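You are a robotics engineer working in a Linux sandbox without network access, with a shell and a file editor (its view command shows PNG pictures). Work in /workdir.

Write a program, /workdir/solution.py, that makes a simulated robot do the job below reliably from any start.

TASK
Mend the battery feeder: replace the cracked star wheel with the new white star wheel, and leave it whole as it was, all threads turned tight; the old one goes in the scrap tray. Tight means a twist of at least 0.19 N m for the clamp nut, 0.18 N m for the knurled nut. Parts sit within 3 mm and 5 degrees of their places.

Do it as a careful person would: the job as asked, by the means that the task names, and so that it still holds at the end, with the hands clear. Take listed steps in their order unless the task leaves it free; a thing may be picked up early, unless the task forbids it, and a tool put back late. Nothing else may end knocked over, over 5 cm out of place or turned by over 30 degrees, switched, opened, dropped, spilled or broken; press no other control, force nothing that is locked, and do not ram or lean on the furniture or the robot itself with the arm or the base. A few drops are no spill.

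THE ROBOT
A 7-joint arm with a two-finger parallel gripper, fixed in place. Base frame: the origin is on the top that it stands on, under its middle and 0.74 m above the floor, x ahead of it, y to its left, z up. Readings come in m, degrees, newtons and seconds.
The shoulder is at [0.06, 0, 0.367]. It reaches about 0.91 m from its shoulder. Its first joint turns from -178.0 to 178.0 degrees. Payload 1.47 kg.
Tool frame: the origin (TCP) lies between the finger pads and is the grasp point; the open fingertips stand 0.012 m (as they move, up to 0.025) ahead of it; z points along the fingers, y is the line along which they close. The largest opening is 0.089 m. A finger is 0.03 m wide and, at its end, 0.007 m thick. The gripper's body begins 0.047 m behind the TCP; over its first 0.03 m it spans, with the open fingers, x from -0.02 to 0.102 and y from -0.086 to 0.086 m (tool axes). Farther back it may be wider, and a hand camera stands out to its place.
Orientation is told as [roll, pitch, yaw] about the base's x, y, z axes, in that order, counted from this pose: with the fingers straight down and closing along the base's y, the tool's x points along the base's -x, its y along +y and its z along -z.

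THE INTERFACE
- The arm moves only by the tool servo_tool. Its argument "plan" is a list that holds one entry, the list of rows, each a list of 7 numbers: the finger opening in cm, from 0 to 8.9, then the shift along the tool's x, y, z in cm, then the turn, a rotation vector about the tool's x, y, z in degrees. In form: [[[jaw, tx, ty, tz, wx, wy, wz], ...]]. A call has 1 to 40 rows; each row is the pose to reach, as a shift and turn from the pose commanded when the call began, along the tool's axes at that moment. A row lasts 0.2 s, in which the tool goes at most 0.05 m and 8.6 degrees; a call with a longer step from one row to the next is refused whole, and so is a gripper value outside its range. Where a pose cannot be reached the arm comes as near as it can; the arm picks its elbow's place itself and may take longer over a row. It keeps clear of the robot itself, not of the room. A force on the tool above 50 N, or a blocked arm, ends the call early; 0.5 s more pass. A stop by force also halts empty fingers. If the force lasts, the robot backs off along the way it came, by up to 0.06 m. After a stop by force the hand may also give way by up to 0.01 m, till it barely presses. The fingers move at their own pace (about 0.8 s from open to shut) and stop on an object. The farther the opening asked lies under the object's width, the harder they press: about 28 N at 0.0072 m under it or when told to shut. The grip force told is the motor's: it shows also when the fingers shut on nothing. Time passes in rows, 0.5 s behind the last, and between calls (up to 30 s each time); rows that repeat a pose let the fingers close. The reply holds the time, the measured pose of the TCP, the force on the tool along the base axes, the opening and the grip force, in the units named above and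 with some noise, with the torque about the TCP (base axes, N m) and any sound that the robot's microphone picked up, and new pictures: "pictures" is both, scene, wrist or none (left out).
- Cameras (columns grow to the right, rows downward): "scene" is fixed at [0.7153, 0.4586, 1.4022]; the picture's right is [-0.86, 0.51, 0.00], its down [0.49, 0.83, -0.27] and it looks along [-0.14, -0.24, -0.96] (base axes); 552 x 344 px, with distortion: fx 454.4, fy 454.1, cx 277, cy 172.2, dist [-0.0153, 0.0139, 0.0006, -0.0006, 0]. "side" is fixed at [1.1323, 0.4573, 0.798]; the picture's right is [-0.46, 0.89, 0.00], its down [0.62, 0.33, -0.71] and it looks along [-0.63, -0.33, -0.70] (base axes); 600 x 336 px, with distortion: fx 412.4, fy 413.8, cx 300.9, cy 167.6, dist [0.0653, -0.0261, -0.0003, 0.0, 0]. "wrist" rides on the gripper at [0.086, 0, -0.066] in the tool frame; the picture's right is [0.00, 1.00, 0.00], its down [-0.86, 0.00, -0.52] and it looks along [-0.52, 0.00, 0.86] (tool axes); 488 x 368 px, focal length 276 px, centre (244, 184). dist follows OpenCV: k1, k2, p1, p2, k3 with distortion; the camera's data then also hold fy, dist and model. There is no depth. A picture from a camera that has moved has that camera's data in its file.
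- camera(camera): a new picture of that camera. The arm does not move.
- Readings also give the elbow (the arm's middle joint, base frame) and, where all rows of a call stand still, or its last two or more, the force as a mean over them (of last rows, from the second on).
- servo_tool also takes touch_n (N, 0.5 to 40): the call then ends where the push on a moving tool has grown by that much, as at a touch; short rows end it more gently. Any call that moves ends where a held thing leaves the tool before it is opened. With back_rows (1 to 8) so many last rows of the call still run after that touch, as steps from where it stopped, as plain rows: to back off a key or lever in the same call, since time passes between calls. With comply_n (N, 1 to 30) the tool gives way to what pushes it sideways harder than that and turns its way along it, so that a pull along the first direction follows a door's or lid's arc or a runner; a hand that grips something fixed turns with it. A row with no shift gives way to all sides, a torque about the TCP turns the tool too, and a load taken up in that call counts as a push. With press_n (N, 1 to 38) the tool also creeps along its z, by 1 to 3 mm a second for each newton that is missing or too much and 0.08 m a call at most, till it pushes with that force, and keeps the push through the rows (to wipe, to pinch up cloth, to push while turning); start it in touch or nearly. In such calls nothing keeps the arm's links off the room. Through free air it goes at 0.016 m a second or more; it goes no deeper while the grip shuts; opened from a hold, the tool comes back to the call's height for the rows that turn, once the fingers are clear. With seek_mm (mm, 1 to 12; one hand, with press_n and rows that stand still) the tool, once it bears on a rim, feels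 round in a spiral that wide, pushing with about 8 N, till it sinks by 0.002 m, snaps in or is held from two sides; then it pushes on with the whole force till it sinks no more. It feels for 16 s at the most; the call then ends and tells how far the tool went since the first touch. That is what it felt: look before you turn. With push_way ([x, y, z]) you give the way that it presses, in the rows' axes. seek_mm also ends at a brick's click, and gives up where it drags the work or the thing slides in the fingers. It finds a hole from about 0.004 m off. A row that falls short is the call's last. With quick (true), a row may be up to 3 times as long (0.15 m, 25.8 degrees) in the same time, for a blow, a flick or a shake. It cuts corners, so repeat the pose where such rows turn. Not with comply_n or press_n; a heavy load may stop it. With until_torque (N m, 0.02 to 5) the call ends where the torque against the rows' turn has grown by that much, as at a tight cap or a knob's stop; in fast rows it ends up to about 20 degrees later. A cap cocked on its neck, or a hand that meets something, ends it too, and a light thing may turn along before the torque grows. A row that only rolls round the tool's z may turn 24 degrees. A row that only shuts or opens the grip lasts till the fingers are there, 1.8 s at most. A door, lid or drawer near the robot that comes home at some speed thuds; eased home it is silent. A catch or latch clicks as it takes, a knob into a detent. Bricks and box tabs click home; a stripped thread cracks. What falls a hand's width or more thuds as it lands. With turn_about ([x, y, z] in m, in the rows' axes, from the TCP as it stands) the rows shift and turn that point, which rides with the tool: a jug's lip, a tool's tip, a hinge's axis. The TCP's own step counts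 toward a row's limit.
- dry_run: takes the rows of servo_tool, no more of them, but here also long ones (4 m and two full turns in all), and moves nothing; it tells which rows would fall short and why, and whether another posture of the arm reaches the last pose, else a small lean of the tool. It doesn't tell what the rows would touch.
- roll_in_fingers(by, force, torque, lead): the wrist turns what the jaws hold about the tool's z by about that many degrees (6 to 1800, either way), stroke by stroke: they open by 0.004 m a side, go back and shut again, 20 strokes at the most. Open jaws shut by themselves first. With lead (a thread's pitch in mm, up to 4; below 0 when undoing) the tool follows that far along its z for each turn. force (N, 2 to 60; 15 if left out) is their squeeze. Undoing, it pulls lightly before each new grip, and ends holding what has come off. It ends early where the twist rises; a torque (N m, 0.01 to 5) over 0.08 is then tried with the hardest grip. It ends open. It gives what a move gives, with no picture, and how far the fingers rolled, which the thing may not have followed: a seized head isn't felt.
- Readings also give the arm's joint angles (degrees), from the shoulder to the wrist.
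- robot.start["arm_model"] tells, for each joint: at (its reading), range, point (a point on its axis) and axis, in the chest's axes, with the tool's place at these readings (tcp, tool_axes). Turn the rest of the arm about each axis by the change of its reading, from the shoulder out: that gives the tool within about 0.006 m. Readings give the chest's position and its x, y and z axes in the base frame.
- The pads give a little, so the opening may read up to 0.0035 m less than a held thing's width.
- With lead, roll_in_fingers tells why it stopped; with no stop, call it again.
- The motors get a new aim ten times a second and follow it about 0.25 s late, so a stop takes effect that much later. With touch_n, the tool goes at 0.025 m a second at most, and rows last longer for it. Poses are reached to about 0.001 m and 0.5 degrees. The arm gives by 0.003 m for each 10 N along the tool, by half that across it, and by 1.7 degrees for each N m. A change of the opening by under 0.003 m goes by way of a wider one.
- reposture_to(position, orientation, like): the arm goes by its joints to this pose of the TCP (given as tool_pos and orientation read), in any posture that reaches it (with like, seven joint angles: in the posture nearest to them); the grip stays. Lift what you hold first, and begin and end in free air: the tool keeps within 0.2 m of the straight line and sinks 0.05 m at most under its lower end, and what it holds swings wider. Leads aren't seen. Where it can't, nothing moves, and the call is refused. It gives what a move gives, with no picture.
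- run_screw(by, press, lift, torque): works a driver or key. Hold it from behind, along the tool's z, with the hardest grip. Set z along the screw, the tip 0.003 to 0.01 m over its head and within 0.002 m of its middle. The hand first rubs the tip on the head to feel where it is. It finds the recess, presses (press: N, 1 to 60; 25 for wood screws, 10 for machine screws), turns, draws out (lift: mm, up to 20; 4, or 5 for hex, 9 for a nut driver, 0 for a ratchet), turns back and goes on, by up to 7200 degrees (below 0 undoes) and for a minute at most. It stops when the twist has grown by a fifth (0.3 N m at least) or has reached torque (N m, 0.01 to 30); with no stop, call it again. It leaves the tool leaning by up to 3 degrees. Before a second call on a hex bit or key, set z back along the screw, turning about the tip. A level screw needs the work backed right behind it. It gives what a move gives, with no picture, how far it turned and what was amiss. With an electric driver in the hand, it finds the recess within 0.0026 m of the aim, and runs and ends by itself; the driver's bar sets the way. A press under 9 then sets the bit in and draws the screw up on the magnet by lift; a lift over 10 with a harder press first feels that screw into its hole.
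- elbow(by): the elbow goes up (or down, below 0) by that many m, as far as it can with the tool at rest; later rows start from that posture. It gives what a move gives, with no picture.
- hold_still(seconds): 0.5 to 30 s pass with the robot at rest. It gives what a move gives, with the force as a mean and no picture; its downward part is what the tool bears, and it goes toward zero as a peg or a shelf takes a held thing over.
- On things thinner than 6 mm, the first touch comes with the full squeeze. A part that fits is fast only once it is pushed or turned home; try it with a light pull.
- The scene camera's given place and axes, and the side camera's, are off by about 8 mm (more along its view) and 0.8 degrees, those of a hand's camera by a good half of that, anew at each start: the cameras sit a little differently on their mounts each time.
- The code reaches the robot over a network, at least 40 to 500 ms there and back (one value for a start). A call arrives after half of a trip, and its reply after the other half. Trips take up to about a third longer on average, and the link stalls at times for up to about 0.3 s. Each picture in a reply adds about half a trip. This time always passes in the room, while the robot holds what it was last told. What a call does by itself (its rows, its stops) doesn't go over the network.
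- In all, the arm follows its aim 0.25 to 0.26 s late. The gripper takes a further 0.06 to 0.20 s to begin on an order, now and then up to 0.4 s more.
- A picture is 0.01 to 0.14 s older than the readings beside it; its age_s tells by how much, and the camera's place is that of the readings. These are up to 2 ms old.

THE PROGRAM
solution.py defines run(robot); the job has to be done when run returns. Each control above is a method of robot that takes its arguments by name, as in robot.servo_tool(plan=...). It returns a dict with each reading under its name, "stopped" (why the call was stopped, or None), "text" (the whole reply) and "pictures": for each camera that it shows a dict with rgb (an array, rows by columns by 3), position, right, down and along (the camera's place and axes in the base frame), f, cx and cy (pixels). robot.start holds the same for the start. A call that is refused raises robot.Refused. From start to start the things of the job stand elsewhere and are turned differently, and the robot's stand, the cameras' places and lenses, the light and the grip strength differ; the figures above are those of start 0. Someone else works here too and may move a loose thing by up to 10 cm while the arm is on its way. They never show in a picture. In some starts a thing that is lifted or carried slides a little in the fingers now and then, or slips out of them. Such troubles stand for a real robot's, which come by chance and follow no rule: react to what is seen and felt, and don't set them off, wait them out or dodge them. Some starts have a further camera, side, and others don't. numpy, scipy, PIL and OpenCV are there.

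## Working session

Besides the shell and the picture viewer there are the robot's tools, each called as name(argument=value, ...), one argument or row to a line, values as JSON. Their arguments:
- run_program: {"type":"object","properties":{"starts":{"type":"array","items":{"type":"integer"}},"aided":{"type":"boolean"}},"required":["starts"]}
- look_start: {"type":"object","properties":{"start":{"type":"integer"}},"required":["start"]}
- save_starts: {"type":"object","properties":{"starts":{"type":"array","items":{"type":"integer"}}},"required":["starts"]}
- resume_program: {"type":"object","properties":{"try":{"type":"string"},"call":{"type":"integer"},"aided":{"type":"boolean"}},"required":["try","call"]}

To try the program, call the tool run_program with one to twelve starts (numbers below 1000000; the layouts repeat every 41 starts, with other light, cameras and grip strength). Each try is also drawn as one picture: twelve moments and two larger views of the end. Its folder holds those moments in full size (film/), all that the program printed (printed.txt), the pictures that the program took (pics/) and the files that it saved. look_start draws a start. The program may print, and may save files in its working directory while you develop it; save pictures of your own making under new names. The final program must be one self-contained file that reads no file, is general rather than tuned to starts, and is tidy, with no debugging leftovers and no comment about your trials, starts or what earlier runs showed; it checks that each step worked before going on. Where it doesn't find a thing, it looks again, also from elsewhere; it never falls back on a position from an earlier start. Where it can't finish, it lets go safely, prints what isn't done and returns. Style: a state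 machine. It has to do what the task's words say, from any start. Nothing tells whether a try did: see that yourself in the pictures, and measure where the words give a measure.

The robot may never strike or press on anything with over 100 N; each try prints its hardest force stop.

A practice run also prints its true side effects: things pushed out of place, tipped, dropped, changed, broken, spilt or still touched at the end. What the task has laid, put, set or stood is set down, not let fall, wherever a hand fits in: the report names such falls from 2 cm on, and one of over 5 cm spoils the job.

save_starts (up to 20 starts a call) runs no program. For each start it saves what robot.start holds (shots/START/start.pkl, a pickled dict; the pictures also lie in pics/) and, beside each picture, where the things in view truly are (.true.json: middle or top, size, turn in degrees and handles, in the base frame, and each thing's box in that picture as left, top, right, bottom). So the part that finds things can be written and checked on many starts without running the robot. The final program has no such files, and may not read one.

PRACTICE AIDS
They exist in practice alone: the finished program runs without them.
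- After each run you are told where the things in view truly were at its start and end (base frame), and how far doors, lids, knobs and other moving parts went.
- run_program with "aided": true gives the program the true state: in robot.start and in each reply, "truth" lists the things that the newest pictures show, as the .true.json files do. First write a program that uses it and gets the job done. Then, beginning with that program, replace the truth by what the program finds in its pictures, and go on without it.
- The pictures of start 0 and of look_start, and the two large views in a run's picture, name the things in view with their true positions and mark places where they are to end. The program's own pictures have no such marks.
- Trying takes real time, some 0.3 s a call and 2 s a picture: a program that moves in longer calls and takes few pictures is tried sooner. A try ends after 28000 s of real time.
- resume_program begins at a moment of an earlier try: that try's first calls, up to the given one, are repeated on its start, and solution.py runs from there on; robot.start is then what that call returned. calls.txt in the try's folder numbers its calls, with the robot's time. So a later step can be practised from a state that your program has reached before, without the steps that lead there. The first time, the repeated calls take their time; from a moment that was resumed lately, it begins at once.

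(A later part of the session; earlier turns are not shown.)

```bash
cd /workdir; cat dev/src/e_bench.py
```

```text
# ---------------------------------------------------------------- the workbench

class Bench:
    """The table's surface, the feeder's pose and the place of every thing that is not held.

    Maps lie in the feeder's frame, turned so that +y is the back, where the leaflet leans.
    """
    CELL = 3 * MM
    HALF = 200
    LEAFLET_SLOPE, LEAFLET_TOP = 2.0, 0.275
    BACK, WALL = 0.3, 0.42    # no part goes behind the first line, and no part of the hand behind the second
    OVERHANG = 0.025    # a wheel may come this much nearer to the table's edge than to a thing

    def __init__(self, feeder, views):
        self.feeder = feeder
        self.local = level_grid((0, 0), self.HALF * self.CELL, self.CELL)
        beyond = (np.abs(self.local) - (0.125, 0.075)).max(2)
        beside = (beyond > 0.015) & (beyond < 0.06)
        self.table, self.seen = np.zeros((2, *beyond.shape), bool)
        tints = []
        for view in views:
            colours, shown = view.flatten(self.to_base(self.local), 0.0)
            tinted = tint(cv2.GaussianBlur(colours, (0, 0), 0.9))
            tints.append(np.median(tinted[beside & shown], 0))
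            self.table |= shown & (np.abs(tinted - tints[-1]) < (0.45, 0.05, 0.07)).all(2)
            self.seen |= shown
        self.table_tint = np.median(tints, 0)
        self.table = self.opened(self.table, 3)
        if np.percentile(self.local[self.table][:, 1], (2, 98)).sum() < 0:
            self.feeder = feeder @ upright(0, 0, 0, 180)
            self.table, self.seen = np.flip([self.table, self.seen], (1, 2)).copy()
        self.places = {part: self.feeder @ part.seat for part in TAKE_OFF}
        self.fitted = set(TAKE_OFF)
        self.spots = {}
        self.snags = []    # poses of the tool that the arm has failed to reach
        self.fixtures = np.zeros(self.table.shape, np.float32)

    def map_fixtures(self):
        """Take what stands unexplained behind the feeder for the leaflet, and add stand and wall."""
        known = self.relief(self.things()) > 0
        self.table |= self.grown(known, 0.009) > 0
        behind = self.opened(self.seen & ~self.table & (self.local[..., 1] > 0.1), 11)
        _, labels, stats, _ = cv2.connectedComponentsWithStats(behind.astype(np.uint8))
        behind &= stats[labels, cv2.CC_STAT_AREA] * self.CELL ** 2 > 0.025
        depth = np.zeros(self.table.shape, np.float32)
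        for row in range(1, len(depth)):
            depth[row] = (depth[row - 1] + self.CELL) * behind[row]
        leaflet = cv2.dilate(depth, np.ones((1, 15), np.uint8)) * self.LEAFLET_SLOPE
        self.fixtures = np.maximum(np.minimum(leaflet, self.LEAFLET_TOP), self.relief([(STAND, np.eye(4))]))
        self.fixtures[self.local[..., 1] > self.WALL] = 1.0
        self.table &= self.local[..., 1] < self.BACK

    @staticmethod
    def opened(image, cells):
        """The map without what is narrower than so many cells."""
        square = np.ones((cells, cells), np.uint8)
        return cv2.morphologyEx(image.astype(np.float32), cv2.MORPH_OPEN, square).astype(image.dtype)

    def grown(self, image, by):
        return widened(image.astype(np.float32), round(by / self.CELL))

    def to_base(self, places):
        return places @ self.feeder[:2, :2].T + self.feeder[:2, 3]

    def cells(self, points):
        """Column and row of points of the base frame."""
        local = (points[..., :2] - self.feeder[:2, 3]) @ self.feeder[:2, :2]
        return np.clip(np.round(local / self.CELL).astype(np.int32) + self.HALF, 0, 2 * self.HALF)

    def read(self, image, points):
        cells = self.cells(points)
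        return image[cells[..., 1], cells[..., 0]]

    def things(self, without=None):
        """Shape and pose of the feeder's frame and of every thing at rest."""
        return [(FRAME, self.feeder)] + [(thing.shape, place) for thing, place in self.places.items()
                                         if thing is not without]

    def screens(self, without):
        """Shape and pose of all that may hide a thing."""
        return self.things(without) + [([PLATE], np.eye(4))]

    def barred(self):
        """The heights of the fixtures that no part can lie under."""
        return self.fixtures * ~PLATE.covers(self.to_base(self.local), 5 * MM)

    def relief(self, things):
        heights = np.zeros(self.table.shape, np.float32)
        rims = [apply(place, solid.corners) for shape, place in things for solid in shape if not solid.hole]
        for rim in sorted(rims, key=lambda points: points[:, 2].max()):
            cv2.fillPoly(heights, [cv2.convexHull(self.cells(rim))], float(rim[:, 2].max()))
        return heights

    def heights(self, without=None):
        return np.maximum(self.fixtures, self.relief(self.things(without)))

    def on_stud(self, part, place):
        return gap(place, self.feeder @ part.seat) < 8 * MM and place[2, 3] > part.seat[2, 3] - 5 * MM

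    def at_seat(self, part, place):
        seat = self.feeder @ part.seat
        return gap(place, seat) < 2.2 * MM and -3.5 * MM < place[2, 3] - seat[2, 3] < 2.5 * MM and lean_of(place) < 4

    def turned_round(self, part, place):
        """Whether the bar would lie, or the blue wheel sit on its seat, another way round than it did."""
        turn = abs(yaw_of(inverse(self.feeder) @ place))
        return part is BAR and turn > 95 or part is BLUE and self.at_seat(part, place) and turn > 45

    def in_tray(self, place):
        return np.abs(apply(inverse(self.places[TRAY]), place[:3, 3])).max() < 0.05 and place[2, 3] < 0.02

    @staticmethod
    def on_table(place):
        return abs(place[2, 3]) < 3.5 * MM and lean_of(place) < 8

    def can_wait(self, part):
        """Whether the part is a nut that lies on the table, where it is in no other part's way."""
        return part.pitch and apply(self.places[part], part.hull)[:, 2].min() < 4 * MM

    def may_rest(self, part, place):
        """Whether the part, at this place, would neither float nor sink into the table, a fixture or its twin."""
        if any(np.linalg.norm(apply(there, part.middle) - apply(place, part.middle)) < 0.012
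               for other, there in self.places.items() if other is not part and other.shape is part.shape):
            return False
        body = apply(place, np.vstack([part.hull * (share, share, 1) for share in (1, 0.6, 0.3)]))
        floats = (body[:, 2] - self.read(self.grown(self.heights(part), 0.006), body)).min()
        sinks = (self.read(self.barred(), body) - body[:, 2]).max()
        return floats < 6 * MM and sinks < 0.02

    def screened(self, part, point, eye):
        """The share of a part with its middle at this point that other things hide from the eye."""
        rim = point + np.c_[ring(0.8 * part.radius, count=8), np.zeros(8)]
        return np.any([hidden(rim, eye, shape, place, 2 * MM) for shape, place in self.screens(part)], 0).mean()

    # ------------------------------------------------------------ seeing

    def coloured(self, thing, colours):
        seen = tint(colours) - self.table_tint
        return ((seen > thing.colour[:, 0]) & (seen < thing.colour[:, 1])).all(-1)

    def stands_out(self, thing, colours):
        """Which colours are the thing's, and not those of the table or of a shadow on it."""
        light, red, blue = np.moveaxis(tint(colours) - self.table_tint, -1, 0)
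        return self.coloured(thing, colours) & ((np.abs(blue - red) > 0.055) | (light < -0.85))

    def has_colour(self, view, thing, solid, place):
        pixels = view.project(apply(place, np.c_[0.75 * solid.points, np.full(len(solid.points), solid.top)]))
        shown = view.shows(pixels)
        return shown.mean() > 0.3 and self.coloured(thing, view.sample(pixels[shown])).mean() > 0.5

    def spot(self, view, thing, centre, radius, z=0.0):
        """The pose of a thing that stands upright at this height near the centre, or None."""
        shape, others, reaches = thing.shape, self.screens(thing), REACHES
        if thing is TRAY:
            shape, reaches = TRAY_BLOCK, (24, 16, 8) + REACHES
            view = view.flooded(self.coloured(TRAY, view.smooth))
        taken = [place for other, place in self.places.items()
                 if TRAY not in (thing, other) and other is not thing and abs(place[2, 3] - z) < 5 * MM]

        def measure(start):
            return fit([view], shape, lambda v: start @ upright(v[0], v[1], 0, v[2]), (0.003, 0.003, 6),
                       others, reaches)

        best, least = None, 0.5
        for start in scan(view, shape[0], z, centre, radius, thing.yaws(), 6,
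                          lambda colours: self.coloured(thing, colours)):
            if least > 0.75 or any(gap(start, place) < 0.012 for place in taken):
                continue
            if self.has_colour(view, thing, shape[0], start):
                best, least = max((best, least), measure(start), key=SCORE)
        if best is None:
            return None
        if thing is BAR:
            return max((measure(best @ upright(x * MM, 0)) for x in range(-15, 16, 3)), key=SCORE)[0]
        if shape is WHEEL_SHAPE:
            return max((best, best @ upright(0, 0, 0, 45)),
                       key=lambda place: Trace(view, WHEEL_SHAPE[2:], place, (), 2).support(place))
        return best

    def suspects(self, view, part, centre):
        """Places where the view shows the part's colour, or a nut's brass, and no known thing explains it."""
        floor = self.opened(self.relief(self.things(part)), 7)
        points = np.dstack([self.to_base(self.local), floor + part.middle[2]])
        near = np.linalg.norm(points[..., :2] - centre, axis=2) < 0.26
        table = near & ~self.opened(~self.table, 49) & (self.barred() == 0)
        found = []
        for thing, size in [(part, part.radius)] + [(DISC, 7 * MM)] * bool(part.pitch):
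            mask = self.stands_out(thing, view.smooth) * view.clear
            covers = [view.silhouette(apply(place, solid.corners))
                      for shape, place in self.screens(part) for solid in shape]
            for cover in [cover for cover in covers if (mask & cover).sum() > 0.4 * (view.clear & cover).sum()]:
                mask[widened(cover, 4) > 0] = 0
            share = (view.sample(view.project(points), mask) * table).astype(np.float32)
            share = cv2.GaussianBlur(share, (0, 0), size / 2 / self.CELL)
            found += [(points[peak], share[peak] - 2 * np.linalg.norm(points[peak][:2] - centre))
                      for peak in islice(peaks_of(share, 0.2, int(2 * part.radius / self.CELL)), 2)]
        return [point for point, _ in sorted(found, key=SCORE, reverse=True)]

    def locate(self, views, part, centre):
        """The pose of a part that lies anyhow near the centre, or None."""
        flat = level_grid(centre, 2 * part.radius, part.radius / 12)
        levels = centre[2] + np.arange(-1, 1, 0.07) * max(0.025, 0.7 * part.radius)
        places = np.vstack([np.dstack([flat, np.full(flat.shape[:2], z)]) for z in levels if z > 0])
        floor = np.where(self.grown(self.barred(), 0.012) > 0, np.inf, self.opened(self.relief(self.things(part)), 7))
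        free = places[..., 2] > self.read(floor, places)
        classes = partial(self.stands_out, part), partial(self.coloured, DISC)
        guesses = []
        for attitude, *scores in zip(part.attitudes(),
                                     *(likeness(view, part, centre, places, classes) for view in views)):
            score = np.mean(scores, 0) * free
            guesses.append((shifted(attitude, places.reshape(-1, 3)[score.argmax()]), score.max()))
        best, least, others = None, 1.05, self.screens(part)
        for guess, score in sorted(guesses, key=SCORE)[-8:]:
            middle = guess @ pose(part.middle)
            place, _ = fit(views, part.shape, lambda v: middle @ pose(v[:3], v[3:]) @ pose(-part.middle),
                           [0.1 * part.radius] * 3 + [4] * 3, others, REACHES if part.small else (12, 8, 6) + REACHES)
            support = np.mean([Trace(view, part.shape, place, others, 1.5).support(place) for view in views])
            if min(score, support) > 0.35 and score + support > least and self.may_rest(part, place):
                best, least = place, score + support
        return best

    def seated(self, view, part):
        """The part's pose if the view shows it on its seat, else None."""
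        seat, others = self.feeder @ part.seat, self.things(part)
        starts = [seat @ upright(0, 0, 0, yaw) for yaw in (part.yaws()[::2] if part.pitch else [0])]
        place, support = max((fit([view], part.shape, lambda v: start @ upright(*v),
                                  (0.4 * MM, 0.4 * MM, 2 * MM, 4), others) for start in starts),
                             key=SCORE)
        return place if support > 0.45 and self.at_seat(part, place) else None

    def slid(self, view, place):
        """How far along its length the bar is off this place; an end that shows or is missing tells."""
        along, shifts = np.arange(-220, 221, 2) * MM, np.arange(-110, 111, 2) * MM
        pixels = view.project(apply(place, [(x, 0.012, BAR_SHAPE[0].top) for x in along]))
        inside = np.abs(along - shifts[:, None]) < BAR_SHAPE[0].outline.max()
        wrong = ((inside != self.coloured(BAR, view.sample(pixels))) & view.shows(pixels)).sum(1)
        return shifts[np.argmin(wrong + 3 * (np.abs(shifts) > MM))]

    def held(self, view, part, in_hand):
        """The part's pose in the tool's frame as the view shows it, or None."""
        pad = fingertip(part.span) - 5 * MM
        if part is BAR:
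            in_hand = in_hand @ upright(self.slid(view, view.tool @ in_hand), 0)

        def measure(guess, spread):
            def place_of(v):
                return view.tool @ pose(v[:3] + (0, 0, pad), (v[3], v[4], 0)) @ pose((0, 0, -pad)) \
                    @ guess @ upright(0, 0, 0, v[5])
            place, support = fit([view], part.shape, place_of, spread)
            return inverse(view.tool) @ place, support

        loose = (3 * MM, 0.7 * MM, 3 * MM, 0.7, 6, 6)
        spins = part.yaws()[::2] if part.pitch else [0]
        best, support = max((measure(in_hand @ upright(0, 0, 0, spin), loose) for spin in spins), key=SCORE)
        steady, firm = measure(in_hand @ upright(0, 0, 0, yaw_of(inverse(in_hand) @ best)),
                               (1.5 * MM, 0.5 * MM, 0.2 * MM, 0.2, 0.3, 3))
        if firm > max(0.5, support - 0.04):
            return steady
        if support < 0.65:
            for x, z, tilt in product((0, -5 * MM, 5 * MM), (0, 4 * MM, 8 * MM), (0, -12, 12, -24, 24, -36, 36)):
                guess = pose((x, 0, z + pad), (0, tilt, 0)) @ pose((0, 0, -pad)) @ in_hand
                best, support = max((best, support), measure(guess, loose), key=SCORE)
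                if support > 0.75:
                    break
        return best if support > 0.55 else None

    def note(self, thing, place):
        """Record a thing's place, with the turn nearest to the one that it had."""
        if thing in self.places and thing.period:
            turn = yaw_of(self.places[thing]) - yaw_of(place)
            place = place @ upright(0, 0, 0, thing.period * round(turn / thing.period))
        self.places[thing] = place

    def feeder_in(self, view, held=()):
        """The feeder's pose as this view shows it, which takes out the arm's own error there."""
        others = self.things()[1:] + list(held)
        return fit([view], FRAME, lambda v: self.feeder @ upright(v[0], v[1], 0, v[2]),
                   (0.15 * MM, 0.15 * MM, 0.05), others, (2, 1.5))[0]

    # ------------------------------------------------------------ planning

    def effort(self, tool, width, maps):
        """How awkward a pose of the tool is; infinite if it cannot be taken."""
        def clearances(points):
            return np.array([np.min(points[:, 2] - self.read(heights, points)) for heights in maps])

        close, wide = clearances(apply(tool, hand_points(width)))
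        if close < -1 * MM:
            return np.inf
        joints = posture(tool)
        bend, twist, wrist = joints[3], abs(joints[4]), abs(joints[6])
        if not 36 < bend < 174 or twist > 80 or joints[5] < -88 or wrist > 169:
            return np.inf
        if clearances(apply(arm_frames(joints)[0], FOREARM)).min() < 5 * MM:
            return np.inf
        strain = max(0.0, 60 - bend) / 15 + max(0.0, bend - 167) / 5 + (twist / 50) ** 2 + (wrist / 160) ** 4
        strain += max(0.0, twist - 60) / 5 + max(0.0, wrist - 160) / 2
        strain += max(0.0, 22 - abs(joints[0] - azimuth(POLE))) / 3
        return strain + 2.0 * (wide < -1 * MM) + 6.0 * self.snagged(tool)

    def snagged(self, tool):
        """How often the arm has failed to reach a pose like this."""
        return sum(gap(tool, snag) < 0.02 and np.linalg.norm(turn_of(inverse(snag) @ tool)) < 25
                   for snag in self.snags)

    def maps(self, without=None):
        """Height maps with a narrow and with a wide berth."""
        heights = self.heights(without)
        return self.grown(heights, 0.003), self.grown(heights, 0.009)

    def ceiling(self, points):
        """The heights that points have to keep in passing; the arm itself goes round its stand's pole."""
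        return np.clip(self.read(self.grown(self.heights(), 0.018), points), 0.04, self.LEAFLET_TOP) + 0.018

    def block(self, place, radius):
        """Keep clear of a place where something unknown was felt."""
        self.table &= np.linalg.norm(self.to_base(self.local) - place[:2, 3], axis=2) > min(radius, 0.07)

    def access(self, part, spot, maps):
        """The share of the hand's turns in which it can hold the part on this spot with ease."""
        return np.mean([self.effort(spot @ part.grip(yaw, part.tilts[0]), part.opening, maps) < 3
                        for yaw in range(0, 360, 180 if part is BAR else 45)])

    def has_spot(self, part):
        """Whether a place is reserved for the part and nothing has come to stand on it or too near."""
        if part not in self.spots or not self.access(part, self.spots[part], self.maps(part)):
            return False
        return not self.read(self.relief(self.things(part)), apply(self.spots[part], part.hull)).any()

    def room(self, heights, overhang=0.0):
        """How far each place is from all that stands on the table, and from the table's edge."""
        free, firm = (cv2.distanceTransform(mask.astype(np.uint8), cv2.DIST_L2, 5) * self.CELL
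                      for mask in (heights == 0, self.table))
        return np.minimum(free, firm + overhang)

    def booked(self, part):
        """The height map as it will be with the other parts on their spots."""
        spots = [(BAR_BERTH if other is BAR else other.shape, spot)
                 for other, spot in self.spots.items() if other is not part]
        return np.maximum(self.heights(part), self.relief(spots))

    def clearings(self, part):
        """Free places for a small part with the most room for a tilted hand."""
        places = self.to_base(self.local)
        stretch = np.abs(np.linalg.norm(places - SHOULDER[:2], axis=2) - 0.52)
        room = self.room(self.heights(part)) * (self.room(self.booked(part)) > part.radius + 0.02) * (stretch < 0.19)
        return [places[peak] for peak in islice(peaks_of(room, 0.03, 20), 10)]

    def choose_spot(self, part):
        """Reserve a free place on the table, near the part's seat, where the hand has room.

        What would bounce or roll far if it fell goes toward the back, away from the table's edge.
        """
        self.spots.pop(part, None)
        heights = self.booked(part)
        room = self.room(heights, self.OVERHANG * (part.shape is WHEEL_SHAPE))
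        places = self.to_base(self.local[::3, ::3].reshape(-1, 2))
        stretch = np.abs(np.linalg.norm(places - SHOULDER[:2], axis=1) - 0.475)
        way = np.linalg.norm(places - (self.feeder @ part.seat)[:2, 3], axis=1)
        rearward = self.local[::3, ::3, 1].ravel()
        if part.shape is WHEEL_SHAPE:
            way += np.maximum(0, rearward)
        elif part is not DISC:
            way += np.maximum(0, 0.08 - rearward)
        options = []
        for yaw in yaw_of(self.feeder) + (np.arange(0, 180, 30) if part is BAR else np.zeros(1)):
            if part is BAR:
                spine = np.outer(np.linspace(-0.1, 0.1, 9), upright(0, 0, 0, yaw)[:2, 0])
                spare = self.read(room, places[:, None] + spine).min(1) - 0.024
            else:
                spare = self.read(room, places) - part.radius
            cost = way + 6 * np.maximum(0, 0.035 - spare) + 3 * np.maximum(0, stretch - 0.2)
            options += [(cost[k], *places[k], yaw) for k in np.flatnonzero((spare > 0.012) & (stretch < 0.26))]
        maps = self.grown(heights, 0.009), self.grown(heights, 0.021)
        best, least = None, np.inf
        for cost, x, y, yaw in sorted(options):
            if cost >= least:
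                break
            spot = upright(x, y, 0, yaw)
            share = self.access(part, spot, maps)
            cost += 0.4 * max(0.0, 0.375 - share)
            if share and cost < least:
                best, least = spot, cost
        if best is None:
            raise Trouble(f"there is no room to put the {part.name} down")
        self.spots[part] = best
```

```bash
cd /workdir; cat dev/src/b_parts.py; cat dev/src/d_arm.py
```

```text
# ---------------------------------------------------------------- the feeder and its parts

class Thing:
    """A loose thing. Its frame lies at the middle of its foot.

    colour: bounds on its lightness, redness and blueness as against the table's;
    period: the turn after which it fits the same again (0 if it is round).
    """

    def __init__(self, name, shape, colour, period):
        self.name, self.shape, self.colour, self.period = name, shape, np.array(colour), period
        self.radius = float(np.linalg.norm(shape[0].outline, axis=1).max())

    def yaws(self):
        """Enough turns to try when looking for its outline."""
        period = 45 if self.shape is WHEEL_SHAPE else self.period or 1
        return np.arange(0, period, np.clip(np.degrees(3 * MM / self.radius), 2.5, 6))


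class Part(Thing):
    """A part of the feeder. Sizes are given in mm.

    seat: its place (x, z) on the feeder; span: its width between the fingers; tips: how far
    over its foot the fingertips go; pitch: the pitch of its thread, if it has one.
    """

    def __init__(self, name, shape, colour, period, seat, span, tips, pitch=0.0):
        super().__init__(name, shape, colour, period)
        self.span, self.tips, self.pitch = span * MM, tips * MM, pitch * MM
        self.seat = upright(seat[0] * MM, 0, seat[1] * MM)
        self.stud_top = (135 if seat[1] > 100 else 98) * MM
        self.opening = self.span + 14 * MM
        self.hull = np.array([(*point, z) for solid in shape if not solid.hole
                              for point in solid.points[::3] for z in (solid.foot, solid.top)])
        self.middle = self.hull[:, 2].max() / 2 * UP
        self.small = self.radius < 0.05
        self.tilts = (8,) if shape is BAR_SHAPE else (0, 12, -12, 22, -22, 32, 42)    # of the hand that grips it

    def attitudes(self):
        """The ways in which it may lie after a fall, as poses with its middle at the origin."""
        most = 180 if self.pitch else 90 if self.small else 30
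        spins = self.yaws()[::4 if self.pitch else 2]
        for lean in range(0, most + 1, 15):
            count = max(1, round(16 * np.sin(np.radians(lean))))
            for way, spin in product(np.arange(count) * 360 / count, spins):
                tipped = pose(turn=apply(upright(0, 0, 0, way), (0, lean, 0)))
                yield tipped @ pose(-self.middle, (0, 0, spin))
        if self.shape is BAR_SHAPE:
            for roll, spin in product((-75, -60, -45, 45, 60, 75, 90), spins):
                yield upright(0, 0, 0, spin) @ pose(turn=(roll, 0, 0)) @ pose(-self.middle)

    def grip(self, yaw, tilt=0.0):
        """The tool's pose in the part's frame when it holds the part."""
        sine, cosine = np.sin(np.radians(tilt)), np.cos(np.radians(tilt))
        z = self.tips + fingertip(self.span) * cosine + 15 * MM * abs(sine)
        return upright(0, 0, 0, yaw) @ hand(10 * MM * sine, 0, z, 0, tilt)

    def pinch(self, point, yaw, tilt, slide=0.0):
        """The tool's pose with its fingertips just past a point, which lies slide off their middle."""
        return hand(*point, yaw, tilt) @ pose((slide, 0, 4 * MM - fingertip(self.span)))


FRAME = [Solid(box(249.4, 149.4), 0, 12.5, step=3), Solid(ring(17, count=24), 12, 20, traced=False),
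         Solid(box(12, 12), 20, 98, traced=False)]
FRAME += [Solid(ring(4.6, count=16), 12.5, 17.4, (x, y)) for x in (-112, 112) for y in (-62, 62)]
FRAME += [Solid(ring(radius, count=16), foot, top, (x, 0), traced=False)
          for x in (-102, 102) for radius, foot, top in ((9, 12, 115), (3, 115, 135))]

WHEEL_SHAPE = [Solid(star(64.9, 62.35, 48, 13.8), 0.3, 7.5), Solid(ring(17.6, count=48), 7.5, 22),
               Solid(box(12.6, 12.6), 0, 22, hole=True, step=1)]
NUT_SHAPE = [Solid(ring(13.95, 18, 0.63, 108), 8, 18.3), Solid(ring(7, count=24), 0, 8, traced=False)]
KNOB_SHAPE = [Solid(ring(18.6, 6, 3.7), 9.2, 21.3), Solid(ring(8, count=24), 0, 9, traced=False)]
DISC_SHAPE = [Solid(ring(21), 0.8, 9.6), Solid(ring(4.8, count=16), 0, 9.8, hole=True)]
SPACER_SHAPE = [Solid(ring(18.8), 1.2, 15.6), Solid(ring(9, count=24), 0, 15.6, hole=True)]
BAR_SHAPE = [Solid(box(235.8, 48), 0.3, 9.5, step=3)]
BAR_SHAPE += [Solid(ring(3.4, count=16), 0, 9.8, (x, 0), hole=True) for x in (-102, 102)]
BAR_BERTH = BAR_SHAPE + [Solid(box(30, 76), 0, 9.5)]    # with room for the fingers

TRAY_FLOOR = 4 * MM
TRAY_BLOCK = [Solid(box(199, 179), 0.5, 35, step=3, plain=True)]
TRAY_SHAPE = [Solid(box(200, 180), 0, 4)]
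TRAY_SHAPE += [Solid(box(*size), 0, 35, at) for side in (-1, 1)
               for size, at in (((200, 3), (0, side * 88.5)), ((3, 180), (side * 98.5, 0)))]

TAN = [(-0.9, 0.7), (-0.1, 0.2), (-0.6, -0.08)]
PALE = [(0.0, 2.0), (-0.25, 0.0), (0.03, 0.4)]
AZURE = [(-2.0, 1.0), (-2.0, -0.25), (0.35, 2.0)]
GOLD = [(-1.5, 1.0), (-0.15, 0.5), (-3.0, -0.35)]
BLACK = [(-4.0, -0.3), (-0.35, 0.1), (-0.1, 0.5)]
STEEL = [(-0.9, 2.0), (-0.35, 0.02), (-0.08, 0.5)]
RED = [(-2.5, 0.3), (0.35, 2.5), (-0.3, 0.6)]

TRAY = Thing("scrap tray", TRAY_SHAPE, RED, 180)
CRACKED = Part("cracked star wheel", WHEEL_SHAPE, TAN, 90, (0, 20), 36, 10)
WHITE = Part("white star wheel", WHEEL_SHAPE, PALE, 90, (0, 20), 36, 10)
SPACER = Part("spacer", SPACER_SHAPE, BLACK, 0, (0, 42), 38, 3)
BLUE = Part("blue star wheel", WHEEL_SHAPE, AZURE, 90, (0, 58), 36, 10)
DISC = Part("clamp disc", DISC_SHAPE, GOLD, 0, (0, 80), 42, 1.8)
KNOB = Part("clamp nut", KNOB_SHAPE, BLACK, 60, (0, 90.5), 36, 5, pitch=1.25)
BAR = Part("guard bar", BAR_SHAPE, GOLD, 180, (0, 115), 48, 1.2)
LEFT_NUT = Part("left knurled nut", NUT_SHAPE, STEEL, 20, (-102, 125), 28, 3.5, pitch=1.0)
RIGHT_NUT = Part("right knurled nut", NUT_SHAPE, STEEL, 20, (102, 125), 28, 3.5, pitch=1.0)

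TAKE_OFF = [RIGHT_NUT, LEFT_NUT, BAR, KNOB, DISC, BLUE, SPACER, CRACKED]
SPOT_ORDER = [BLUE, BAR, KNOB, SPACER, LEFT_NUT, RIGHT_NUT, DISC]
PUT_ON = [WHITE, SPACER, BLUE, DISC, KNOB, BAR, LEFT_NUT, RIGHT_NUT]
WHOLE_FEEDER = FRAME + [mounted(solid, part.seat) for part in TAKE_OFF for solid in part.shape
                        if not solid.hole and part in (BAR, BLUE, CRACKED)]
WHOLE_FEEDER += [Solid(ring(21, count=24), 42, 113, traced=False)]
WHOLE_FEEDER += [Solid(ring(14, count=24), 125, 144, (x, 0), traced=False) for x in (-102, 102)]


# ---------------------------------------------------------------- the robot's build

SHOULDER = np.array([0.06, 0.0, 0.367])
DOWN = np.diag([-1.0, 1.0, -1.0, 1.0])
LINKS = np.array([[0.0525, 0, 0.293], [-0.0775, 0, 0.3425], [-0.076, 0, 0.2468]])    # upper arm to TCP
WIDEST = 0.089
CAMERA = np.array([0.086, 0.0, -0.066])                                              # in the tool's frame
FOREARM = np.array([(x, y, z) for radius, z in ((30, 65), (55, 45), (72, 0), (72, -50), (72, -100), (72, -150))
                    for x, y in ring(radius, count=16)]) * MM                          # from the wrist joint
POLE = np.array([-0.09, 0.17])
PLATE = Solid(box(282, 362), 65, 105, (0, 39))    # the robot's mounting plate, which overhangs the table
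STAND = [PLATE, Solid(ring(55), 0, 280, (60, 0)), Solid(ring(45), 0, 1000, POLE / MM)]


def fingertip(width):
    """How far the fingertips stand ahead of the TCP at this opening."""
    return float(np.sqrt(0.055 ** 2 - (0.035465 - (0.0889 - width) / 2) ** 2) - 0.030039)


def finger_sections(width, side):
    """Corners of a finger's blade and of its links, in the tool's frame."""
    profiles = [[(0, 0), (8, 0), (16, 42), (0, 42)], [(0, 42), (24, 40), (55, 62), (5, 62)]]
    return [np.array([[x * MM, side * (width / 2 + out * MM), fingertip(width) - back * MM]
                      for x in (-15, 15) for out, back in profile]) for profile in profiles]


@cache
def hand_points(width):
    """Points on the underside of the fingers, the gripper's body, the camera and the wrist."""
    tip, half = fingertip(width) / MM, width / 2 / MM
    fingers = [(x, side * (half + out), tip - back) for x in (-15, -5, 5, 15) for side in (-1, 1)
               for out, back in ((1, 0), (8, 0), (13, 20), (24, 38), (34, 50), (44, 62))]
    body = [(x, y, -47) for x in range(-20, 41, 10) for y in range(-60, 61, 10)]
    camera = [(x, y, -47) for x in range(42, 103, 10) for y in range(-24, 25, 12)]
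    wrist = [(x, y, -z) for z in (100, 150, 200) for x, y in ring(60, count=24)]
    return np.array(fingers + body + camera + wrist) * MM


def hand(x, y, z, yaw, tilt=0.0):
    """The tool pointing down, its camera opposite to yaw; tilt raises the camera's side."""
    return upright(x, y, z, yaw) @ DOWN @ pose(turn=(0, tilt, 0))


def pressing(point, heading, lean, yaw):
    """The tool with its shut fingertips on a point, leaning toward a heading."""
    tool = upright(0, 0, 0, heading) @ pose(turn=(0, lean, 0)) @ hand(0, 0, 0, yaw)
    tips = apply(tool, np.c_[box(30 * MM, 14 * MM), np.full(4, fingertip(0))])
    return shifted(tool, point - tips[tips[:, 2] < tips[:, 2].min() + MM].mean(0))


def hand_yaw(tool):
    return bearing(tool[:3, 1]) - 90


def azimuth(place):
    return bearing(np.asarray(place)[:2] - SHOULDER[:2])


def wrist_angle(tool):
    """About what the last joint reads with the tool at this pose."""
    return wrap(azimuth(tool[:3, 3]) - hand_yaw(tool) - 180)


def hand_at(x, y, z, wrist):
    return hand(x, y, z, azimuth((x, y)) - 180 - wrist)


def polar(reach, swing):
    """The level place at this distance and bearing from the shoulder."""
    return apply(upright(*SHOULDER[:2], 0, swing), (reach, 0, 0))[:2]


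def arm_frames(joints):
    """The poses of the forearm's end and of the tool at these joint angles."""
    frames = [pose(SHOULDER)]
    for link, axes, angles in zip(LINKS, ("ZYZ", "Y", "ZY"), (joints[:3], joints[3], joints[4:6])):
        turn = Rotation.from_euler(axes, angles, degrees=True).as_rotvec(degrees=True)
        frames.append(frames[-1] @ pose(turn=turn) @ pose(link))
    return frames[2], frames[3] @ upright(0, 0, 0, joints[6] + 180)


def sweep(start, end):
    """The poses of forearm and tool while the joints turn evenly from some angles to others."""
    return [arm_frames(joints) for joints in np.linspace(start, end, 30)]


def posture(tool):
    """The joint angles that come nearest to this pose with the elbow straight up."""
    upper, fore = np.linalg.norm(LINKS[:2], axis=1)
    slants = np.arctan2(LINKS[:2, 0], LINKS[:2, 2])
    along = tool[:3, 2]
    flange = tool[:3, 3] - LINKS[2, 2] * along - SHOULDER
    hinge = np.array([-flange[1], flange[0], 0])
    for _ in range(4):
        offset = np.cross(hinge, along)
        offset /= np.linalg.norm(offset)
        wrist = flange - LINKS[2, 0] * offset
        level, span = np.hypot(*wrist[:2]), np.linalg.norm(wrist)
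        bend = np.arccos(np.clip((span ** 2 - upper ** 2 - fore ** 2) / (2 * upper * fore), -1, 1))
        lift = np.arctan2(level, wrist[2]) - np.arctan2(fore * np.sin(bend), upper + fore * np.cos(bend))
        pitch = lift + bend - slants[1]
        normal = np.array([-wrist[1], wrist[0], 0]) / level
        forearm = np.r_[np.sin(pitch) * wrist[:2] / level, np.cos(pitch)]
        hinge = np.cross(forearm, along)
        hinge = np.copysign(1, hinge @ normal) * hinge + 0.04 * normal
        hinge /= np.linalg.norm(hinge)

    def angle(start, end, axis):
        return np.arctan2(np.cross(start, end) @ axis, start @ end)

    return np.degrees([np.arctan2(wrist[1], wrist[0]), lift - slants[0], 0, pitch - lift + slants[0],
                       angle(normal, hinge, forearm), angle(forearm, along, hinge),
                       angle(-offset, tool[:3, 0], along)])


# ---------------------------------------------------------------- the arm

class Trouble(Exception):
    """A step did not work out."""


class Arm:
    """Moves the tool. Every move starts from the measured pose, so errors do not add up."""

    def __init__(self, robot):
        self.robot, self.reading = robot, robot.start
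        self.jaw = WIDEST
        self.mount = None

    @property
    def tool(self):
        turn = Rotation.from_euler("xyz", self.reading["orientation"], degrees=True)
        return pose(self.reading["tool_pos"], turn.as_rotvec(degrees=True)) @ DOWN

    @property
    def joints(self):
        return np.array(self.reading["joint angles"])

    @property
    def width(self):
        return self.reading["width"]

    @property
    def twist(self):
        return self.reading["wrist_torque"][2]

    @property
    def stopped(self):
        return self.reading["stopped"]

    def send(self, steps, **options):
        """Run rows of shift (m) and turn along the tool's axes."""
        rows = [[100 * self.jaw, *(100 * np.asarray(step[:3])), *step[3:]] for step in steps]
        self.reading = self.robot.servo_tool(plan=[np.array(rows, float).tolist()], **options)

    def move(self, goal, step=0.04, **options):
        """Go straight to a nearby pose, by rows of this length."""
        change = inverse(self.tool) @ goal
        whole = np.r_[change[:3, 3], turn_of(change)]
        count = min(39, int(max(np.linalg.norm(whole[:3]) / step, np.linalg.norm(whole[3:]) / 8)) + 1)
        self.send([whole * k / count for k in range(1, count + 1)] + [whole], **options)

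    def follow(self, path):
        """Go along a path of poses at a gentle pace."""
        changes = [inverse(self.tool) @ tool for tool in [self.tool] + path]
        steps = np.diff([np.r_[change[:3, 3], turn_of(change)] for change in changes], axis=0)
        times = np.cumsum(np.maximum(np.linalg.norm(steps[:, :3], axis=1) / 0.02,
                                     np.linalg.norm(steps[:, 3:], axis=1) / 6))
        ticks = np.linspace(0, times[-1], min(39, int(times[-1]) + 1) + 1)[1:]
        rows = np.transpose([np.interp(ticks, np.r_[0, times], np.r_[0, np.cumsum(step)]) for step in steps.T])
        self.send([*rows, rows[-1]])

    def swing(self, goal, like=None, halvings=2):
        """Go by the joints to a pose, which also brings the elbow back up; if refused, go in stages."""
        like = posture(goal) if like is None else like
        turn = Rotation.from_matrix((goal @ DOWN)[:3, :3]).as_euler("xyz", degrees=True)
        try:
            self.reading = self.robot.reposture_to(position=goal[:3, 3].tolist(), orientation=turn.tolist(),
                                                   like=like.tolist())
        except self.robot.Refused:
            if not halvings:
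                raise
            halfway = (self.joints + like) / 2
            self.swing(arm_frames(halfway)[1], halfway, halvings - 1)
            if not self.stopped:
                self.swing(goal, like, halvings - 1)

    def raise_elbow(self):
        """Bring the elbow back up if rolling the tool has swung it aside."""
        if abs(self.joints[2]) > 35:
            with suppress(self.robot.Refused):
                self.reading = self.robot.elbow(by=0.2)

    def roll(self, angle, advance=0.0, wait=0, rate=23.5, **options):
        """Turn about the tool's axis while advancing along it, after some rows at rest."""
        count = int(abs(angle) / rate) + 1
        self.send([np.zeros(6)] * wait + [np.array([0, 0, advance, 0, 0, angle]) * k / count
                                          for k in range(1, count + 1)], **options)

    def rest(self, rows=2, **options):
        self.send([np.zeros(6)] * rows, **options)

    def set_jaw(self, opening):
        self.jaw = opening
        self.rest(1)

    def look(self):
        """A picture from the hand camera, with the arm at rest."""
        self.rest(pictures="wrist")
        view = View(self.reading["pictures"]["wrist"], self.tool, self.width)
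        if self.mount is not None:
            view.set_mount(self.mount)
        return view
```

resume_program(
  try="044_start23",
  call=354,
  aided=true,
)

```text
start 23: the program ran to its end; ended at 748 s after 53 calls; force stops 0; side effects: feeder high on the floor; picture: runs/045_start23/film.png
truly, at the start (base frame, m): star wheel middle [0.026, 0.36, 0.011], turned -90.0 degrees; star wheel middle [0.226, 0.481, 0.069], turned -135.0 degrees; clamp disc middle [0.226, 0.481, 0.085], turned -135.0 degrees; guard bar middle [0.226, 0.481, 0.12], turned -135.0 degrees; clamp nut middle [0.226, 0.481, 0.102], turned -135.0 degrees; knurled nut middle [0.298, 0.553, 0.134], turned -135.0 degrees; knurled nut middle [0.154, 0.409, 0.134], turned -135.0 degrees; cracked star wheel middle [0.226, 0.481, 0.031], turned -135.0 degrees; scrap tray top [0.488, 0.63, 0.004], turned -135.0 degrees
truly, at the end (base frame, m): star wheel middle [0.226, 0.481, 0.031], turned -135.0 degrees; spacer ring middle [0.226, 0.481, 0.05], turned 146.0 degrees; star wheel middle [0.056, 0.789, -0.729], turned -36.0 degrees; clamp disc middle [0.098, 0.514, 0.005], turned -139.0 degrees; guard bar middle [0.049, 0.55, 0.005], turned -128.0 degrees; clamp nut middle [0.083, 0.281, 0.011], turned 37.0 degrees; knurled nut middle [0.367, 0.453, 0.01], turned -55.0 degrees; knurled nut middle [0.104, 0.343, 0.013], turned 12.0 degrees; cracked star wheel middle [0.488, 0.631, 0.015], turned -150.0 degrees; scrap tray top [0.488, 0.63, 0.004], turned -135.0 degrees; scrap tray middle [0.488, 0.63, 0.018], turned -135.0 degrees; leaflet middle [0.37, 0.271, 0.133], turned -139.0 degrees
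[254.9, 685.4, 14.4] y-0.7 l0.3
shut ([0.255, 0.686, 0.011], 180, 135.0) [0.1947, 0.6612, 0.0359] 0.0224 27.5 0.36
lift ([0.254, 0.685, 0.051], 180, 135.0) [0.1942, 0.6607, 0.0765] 0.0224 27.5 -1.07
lift ([0.254, 0.686, 0.09], 180, 135.0) [0.1944, 0.6616, 0.1156] 0.0224 28.3 -1.24
lift ([0.255, 0.686, 0.13], 180, 135.0) [0.195, 0.6615, 0.1553] 0.0224 28.3 -1.28
lift ([0.254, 0.687, 0.17], 180, 135.0) [0.1944, 0.662, 0.1956] 0.0224 27.8 -1.23
soft 0.003 ([0.226, 0.481, 0.031], 0, -135.0) [0.1946, 0.6625, 0.1963] 0.0193 0.0 0.32
soft 0.002 ([0.226, 0.481, 0.031], 0, -135.0) [0.1946, 0.6625, 0.1962] 0.0199 0.0 0.13
soft 0.001 ([0.226, 0.481, 0.031], 0, -135.0) [0.1946, 0.6625, 0.1962] 0.0209 0.1 0.03
soft 0.0 ([0.226, 0.481, 0.031], 0, -135.0) [0.1946, 0.6625, 0.1962] 0.0222 0.0 -0.08
firm ([0.226, 0.481, 0.031], 0, -135.0) [0.1947, 0.6625, 0.1961] 0.0 22.2 0.2
tilt ([0.226, 0.481, 0.031], 0, -135.0) [0.1945, 0.6619, 0.1961] 0.0 22.8 0.52
tilt ([0.226, 0.481, 0.031], 0, -135.0) [0.194, 0.6611, 0.1955] 0.0 22.9 0.19
tilt ([0.226, 0.481, 0.031], 0, -135.0) [0.1938, 0.6602, 0.1954] 0.0 22.5 0.06
tilt back ([0.226, 0.481, 0.031], 0, -135.0) [0.1935, 0.6602, 0.1962] 0.0 22.7 -0.07
tilt back ([0.226, 0.481, 0.031], 0, -135.0) [0.1943, 0.6605, 0.1961] 0.0 22.7 -0.04
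tilt back ([0.226, 0.481, 0.031], 0, -135.0) [0.1938, 0.6602, 0.196] 0.0 22.9 -0.07
```

```bash
cd /workdir; cp -r dev/src dev/src_044; cat dev/src/a_geometry.py | sed -n 50,170p; cat dev/x_fall.py; cat dev/mkfall.sh; cat dev/ed.py; cat dev/locdata.py
```

```text
def turn_of(frame):
    return Rotation.from_matrix(frame[:3, :3]).as_rotvec(degrees=True)


def bearing(vector):
    return float(np.degrees(np.arctan2(vector[1], vector[0])))


def yaw_of(frame):
    return bearing(frame[:3, 0])


def lean_of(frame):
    return float(np.degrees(np.arccos(np.clip(frame[2, 2], -1, 1))))


def wrap(angle, period=360.0):
    return (angle + period / 2) % period - period / 2


def gap(one, other):
    """Level distance between the origins of two poses."""
    return float(np.linalg.norm(one[:2, 3] - other[:2, 3]))


# ---------------------------------------------------------------- shapes

def ring(radius, lobes=0, depth=0.0, count=72):
    """A round outline; with lobes, one that dips by depth between them."""
    angle = np.linspace(0, 2 * np.pi, count, endpoint=False)
    reach = radius - depth * (1 - np.cos(lobes * angle)) / 2
    return np.stack([reach * np.cos(angle), reach * np.sin(angle)], 1)


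def box(length, width):
    return np.array([[1, -1], [1, 1], [-1, 1], [-1, -1]]) * [length / 2, width / 2]


def star(tip, corner, floor, half):
    """A wheel with eight straight pockets, the first one on the x axis."""
    sector = np.array([[corner, -half, 0], [floor, -half, 0], [floor, half, 0], [corner, half, 0],
                       [tip * np.cos(np.pi / 8), tip * np.sin(np.pi / 8), 0]])
    return np.vstack([apply(upright(0, 0, 0, 45 * k), sector)[:, :2] for k in range(8)])


class Solid:
    """An upright prism, or a hole of that shape. Sizes are given in mm.

    Its edges are looked for in pictures if it is traced; if it is plain, only its silhouette is.
    """
    CELL = 0.5 * MM

    def __init__(self, outline, foot, top, at=(0, 0), hole=False, step=2.0, traced=True, plain=False):
        self.outline = (outline + at) * MM
        self.foot, self.top = foot * MM, top * MM
        self.corners = np.array([(*corner, z) for z in (self.foot, self.top) for corner in self.outline])
        self.hole, self.step, self.traced, self.plain = hole, step, traced, plain
        points, normals = [], []
        for start, end in zip(self.outline, np.roll(self.outline, -1, 0)):
            length = np.linalg.norm(end - start)
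            count = max(1, round(length / (step * MM)))
            along = (end - start) / length
            points += [start + along * length * (k + 0.5) / count for k in range(count)]
            normals += [[along[1], -along[0]]] * count
        self.points, self.normals = np.array(points), np.array(normals) * (-1 if hole else 1)
        self.origin = self.outline.min(0) - 6 * MM
        size = ((self.outline.max(0) - self.origin + 6 * MM) / self.CELL).astype(int)
        inside = np.zeros(size[::-1], np.uint8)
        cells = np.round((self.outline - self.origin) / self.CELL * 16).astype(np.int32)
        cv2.fillPoly(inside, [cells], 1, shift=4)
        self.depth = self.CELL * (cv2.distanceTransform(inside, cv2.DIST_L2, 5)
                                  - cv2.distanceTransform(1 - inside, cv2.DIST_L2, 5))

    def covers(self, xy, margin=0.0):
        """Which places lie within the outline, or within a margin of up to 5 mm round it."""
        cell = np.round((xy - self.origin) / self.CELL).astype(int)
        column = np.clip(cell[..., 0], 0, self.depth.shape[1] - 1)
        row = np.clip(cell[..., 1], 0, self.depth.shape[0] - 1)
        return self.depth[row, column] > -margin

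    def hides(self, points, eye, margin):
        """Which of the points lie behind this solid, as seen from the eye."""
        levels = np.linspace(self.foot, self.top, 2 + int((self.top - self.foot) / (3 * MM)))
        ray = eye - points
        share = (levels - points[:, 2:]) / (ray[:, 2:] + 1e-9)
        crossing = points[:, None, :2] + share[..., None] * ray[:, None, :2]
        ahead = (share > 0) & (share < 1) & (np.abs(levels - points[:, 2:]) > 1.5 * MM)
        return (self.covers(crossing, margin) & ahead).any(1)

    def edges(self, eye, focal):
        """Points, tangents and weights of the rims that show clearly from the eye."""
        near, far = (self.top, self.foot) if eye[2] > self.top else (self.foot, self.top)
        sight = eye - np.c_[self.points, np.full(len(self.points), near)]
        distance = np.linalg.norm(sight, axis=1)
        wall = (sight[:, :2] * self.normals).sum(1) * (self.top - self.foot) * focal / distance ** 2
        tangents = np.c_[-self.normals[:, 1], self.normals[:, 0], np.zeros(len(wall))]
        rims = [(near, wall < 0.5, 1.0), (near, wall > 3, 0.4), (far, wall > 3, 0.4)]
        if self.hole:
            rims = [(near, np.isfinite(wall), 0.4)]
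        if self.plain:
            rims = [(near, wall <= 0, 1.0), (far, wall > 0, 1.0)]
        return np.vstack([np.c_[self.points, np.full(len(wall), z), tangents,
                                np.full(len(wall), weight)][shown] for z, shown, weight in rims])


def mounted(solid, frame):
    """The solid, moved to a pose that is only shifted."""
    return Solid(solid.outline / MM, (solid.foot + frame[2, 3]) / MM, (solid.top + frame[2, 3]) / MM,
                 frame[:2, 3] / MM, step=solid.step, traced=solid.traced)


def hidden(points, eye, shape, frame, margin):
    """Which points of the base frame a shape at this pose hides from the eye."""
    local = inverse(frame)
    points, eye = apply(local, points), apply(local, eye)
    result = np.zeros(len(points), bool)
    for solid in shape:
        if not solid.hole:
            result |= solid.hides(points, eye, margin)
    return result

# ---- practice: let parts fall at random points of the way
_C = dict(job=None, rng=None, log=[], done=Counter())
_send, _follow, _choose = Arm.send, Arm.follow, Job.choose
def _fl(self, path):
    job = _C['job']; key = (job.part.name, job.target)
    if _C['done'][key] >= 1 or _C['rng'].random() > FALL.get(job.part.name.split()[-1], 0): return _follow(self, path)
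    got = []; Arm.send = lambda s, steps, **o: got.append(steps)
    _follow(self, path); Arm.send = _send; steps = np.array(got[0])
    i = int(_C['rng'].integers(0, len(steps) - 1)); _C['done'][key] += 1
    rows = [[0 if k < i else 100 * (job.part.span + 0.004), *(100 * s[:3]), *s[3:]] for k, s in enumerate(steps[:i + 2])]
    at = apply(inverse(job.bench.feeder), (self.tool @ pose(steps[i, :3], steps[i, 3:]) @ job.in_hand)[:3, 3])
    self.reading = self.robot.servo_tool(plan=[np.array(rows + [rows[-1]] * 5, float).tolist()]); self.rest(6)
    _t('DROPPED', job.part.name, 'at', np.round(at * 1000).tolist())
    _C['log'].append(f"|{job.part.name[:2] + job.part.name.split()[-1][0]}{'I' if job.target == 'seat' else 'O'}z{at[2] * 1000:.0f}@{_N[0]}"); job.attempts.clear()
Arm.follow = _fl
def _ch(self):
    if _C['job'] is None: _C['job'] = self; _C['rng'] = np.random.default_rng(int(abs(self.bench.feeder[0, 3] * 1e7)))
    return _choose(self)
Job.choose = _ch
def print(*a):
    _t('PRINT', *a)
    if 'left the fingers' not in a[0] and 'tightened' not in a[0]: _C['log'].append(a[0].replace('Trouble: ', '').replace('the ', '')[:36])
_loc = Bench.locate
def _lo(self, views, part, centre):
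    r = _loc(self, views, part, centre)
    if r is not None: _C['log'].append(f'l{lean_of(r):.0f}')
    return r
Bench.locate = _lo
_dr = Job.drag
def _d(self): _C['log'].append('DRAG'); return _dr(self)
Job.drag = _d
_run2 = run
def run(robot):
    try: _run2(robot)
    finally: _b.print(' '.join(_C['log']))
cd /workdir; sh dev/build.sh; echo "FALL=$1" >> solution.py; cat dev/x_fall.py >> solution.py; python3 -c "import ast;ast.parse(open('solution.py').read());print('ok')"
def edit(p,pairs):
    p='/workdir/dev/src/'+p
    s=open(p).read()
    for a,b in pairs:
        if isinstance(a,tuple):
            assert s.count(a[0])==1,(s.count(a[0]),a[0])
            i=s.index(a[0]); j=s.index(a[1],i) if a[1] else len(s); s=s[:i]+b+s[j:]
        else:
            assert s.count(a)==1,(s.count(a),a)
            s=s.replace(a,b)
    open(p,'w').write(s)
# every locate call of some runs, with the truth
import sys,re,os; sys.path.insert(0,'/workdir/dev')
from straydata import *
def calls(runs,most=40):
    out=[]
    for run in runs:
        L=rec.log(run); prev=0; n=0
        for l in open(f'/workdir/runs/{run}/trace.txt'):
            m=re.match(r'\[(\d+) \d+s\]   locate (.*) near (\[.*?\]) (.*)',l)
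            if not m: continue
            N=int(m[1]); part=TH[m[2]]; c=np.array(eval(m[3]))/1000
            idx=[i for i in range(max(prev+1,N-14),N+1) if 'wrist' in L[i][2]['pictures'] and L[i][0]=='servo_tool'][-3:]; prev=N
            B,st=bench_at(run,N-1)
            def view(i):
                r=L[i][2]; v=View(r['pictures']['wrist'],tool_of(r),r['width']); v.set_mount(st['mount']); return v
            name={'spacer':'spacer ring'}.get(part.name, part.name if part in (CRACKED,DISC,KNOB,BAR) else ' '.join(part.name.split()[1:]))
            T=[t for i in idx for t in L[i][2].get('truth',[]) if t['name']==name and 'centre' in t and np.linalg.norm(np.array(t['centre'])-c)<0.045]
            same=[p for q,p in B.places.items() if q.shape is part.shape and q is not part]
            T=[t for t in T if all(np.linalg.norm(apply(p,(0,0,0.01))-t['centre'])>0.012 for p in same)]
            out.append(dict(run=run,N=N,part=part,c=c,bench=B,views=[view(i) for i in idx],truth=T[0] if T else None,was=m[4][:40]))
            n+=1
            if n>=most: break
    return out
if __name__=='__main__':
    S=calls([sys.argv[1]]); ims=[]
    for s in S:
        if s['N'] in map(int,sys.argv[2:]):
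            print(s['N'],s['truth'],s['was'])
            ims+=[crop(v,s['c'],0.06,260) for v in s['views']]
    mont(ims,'v/m.png',6,1.0)
```

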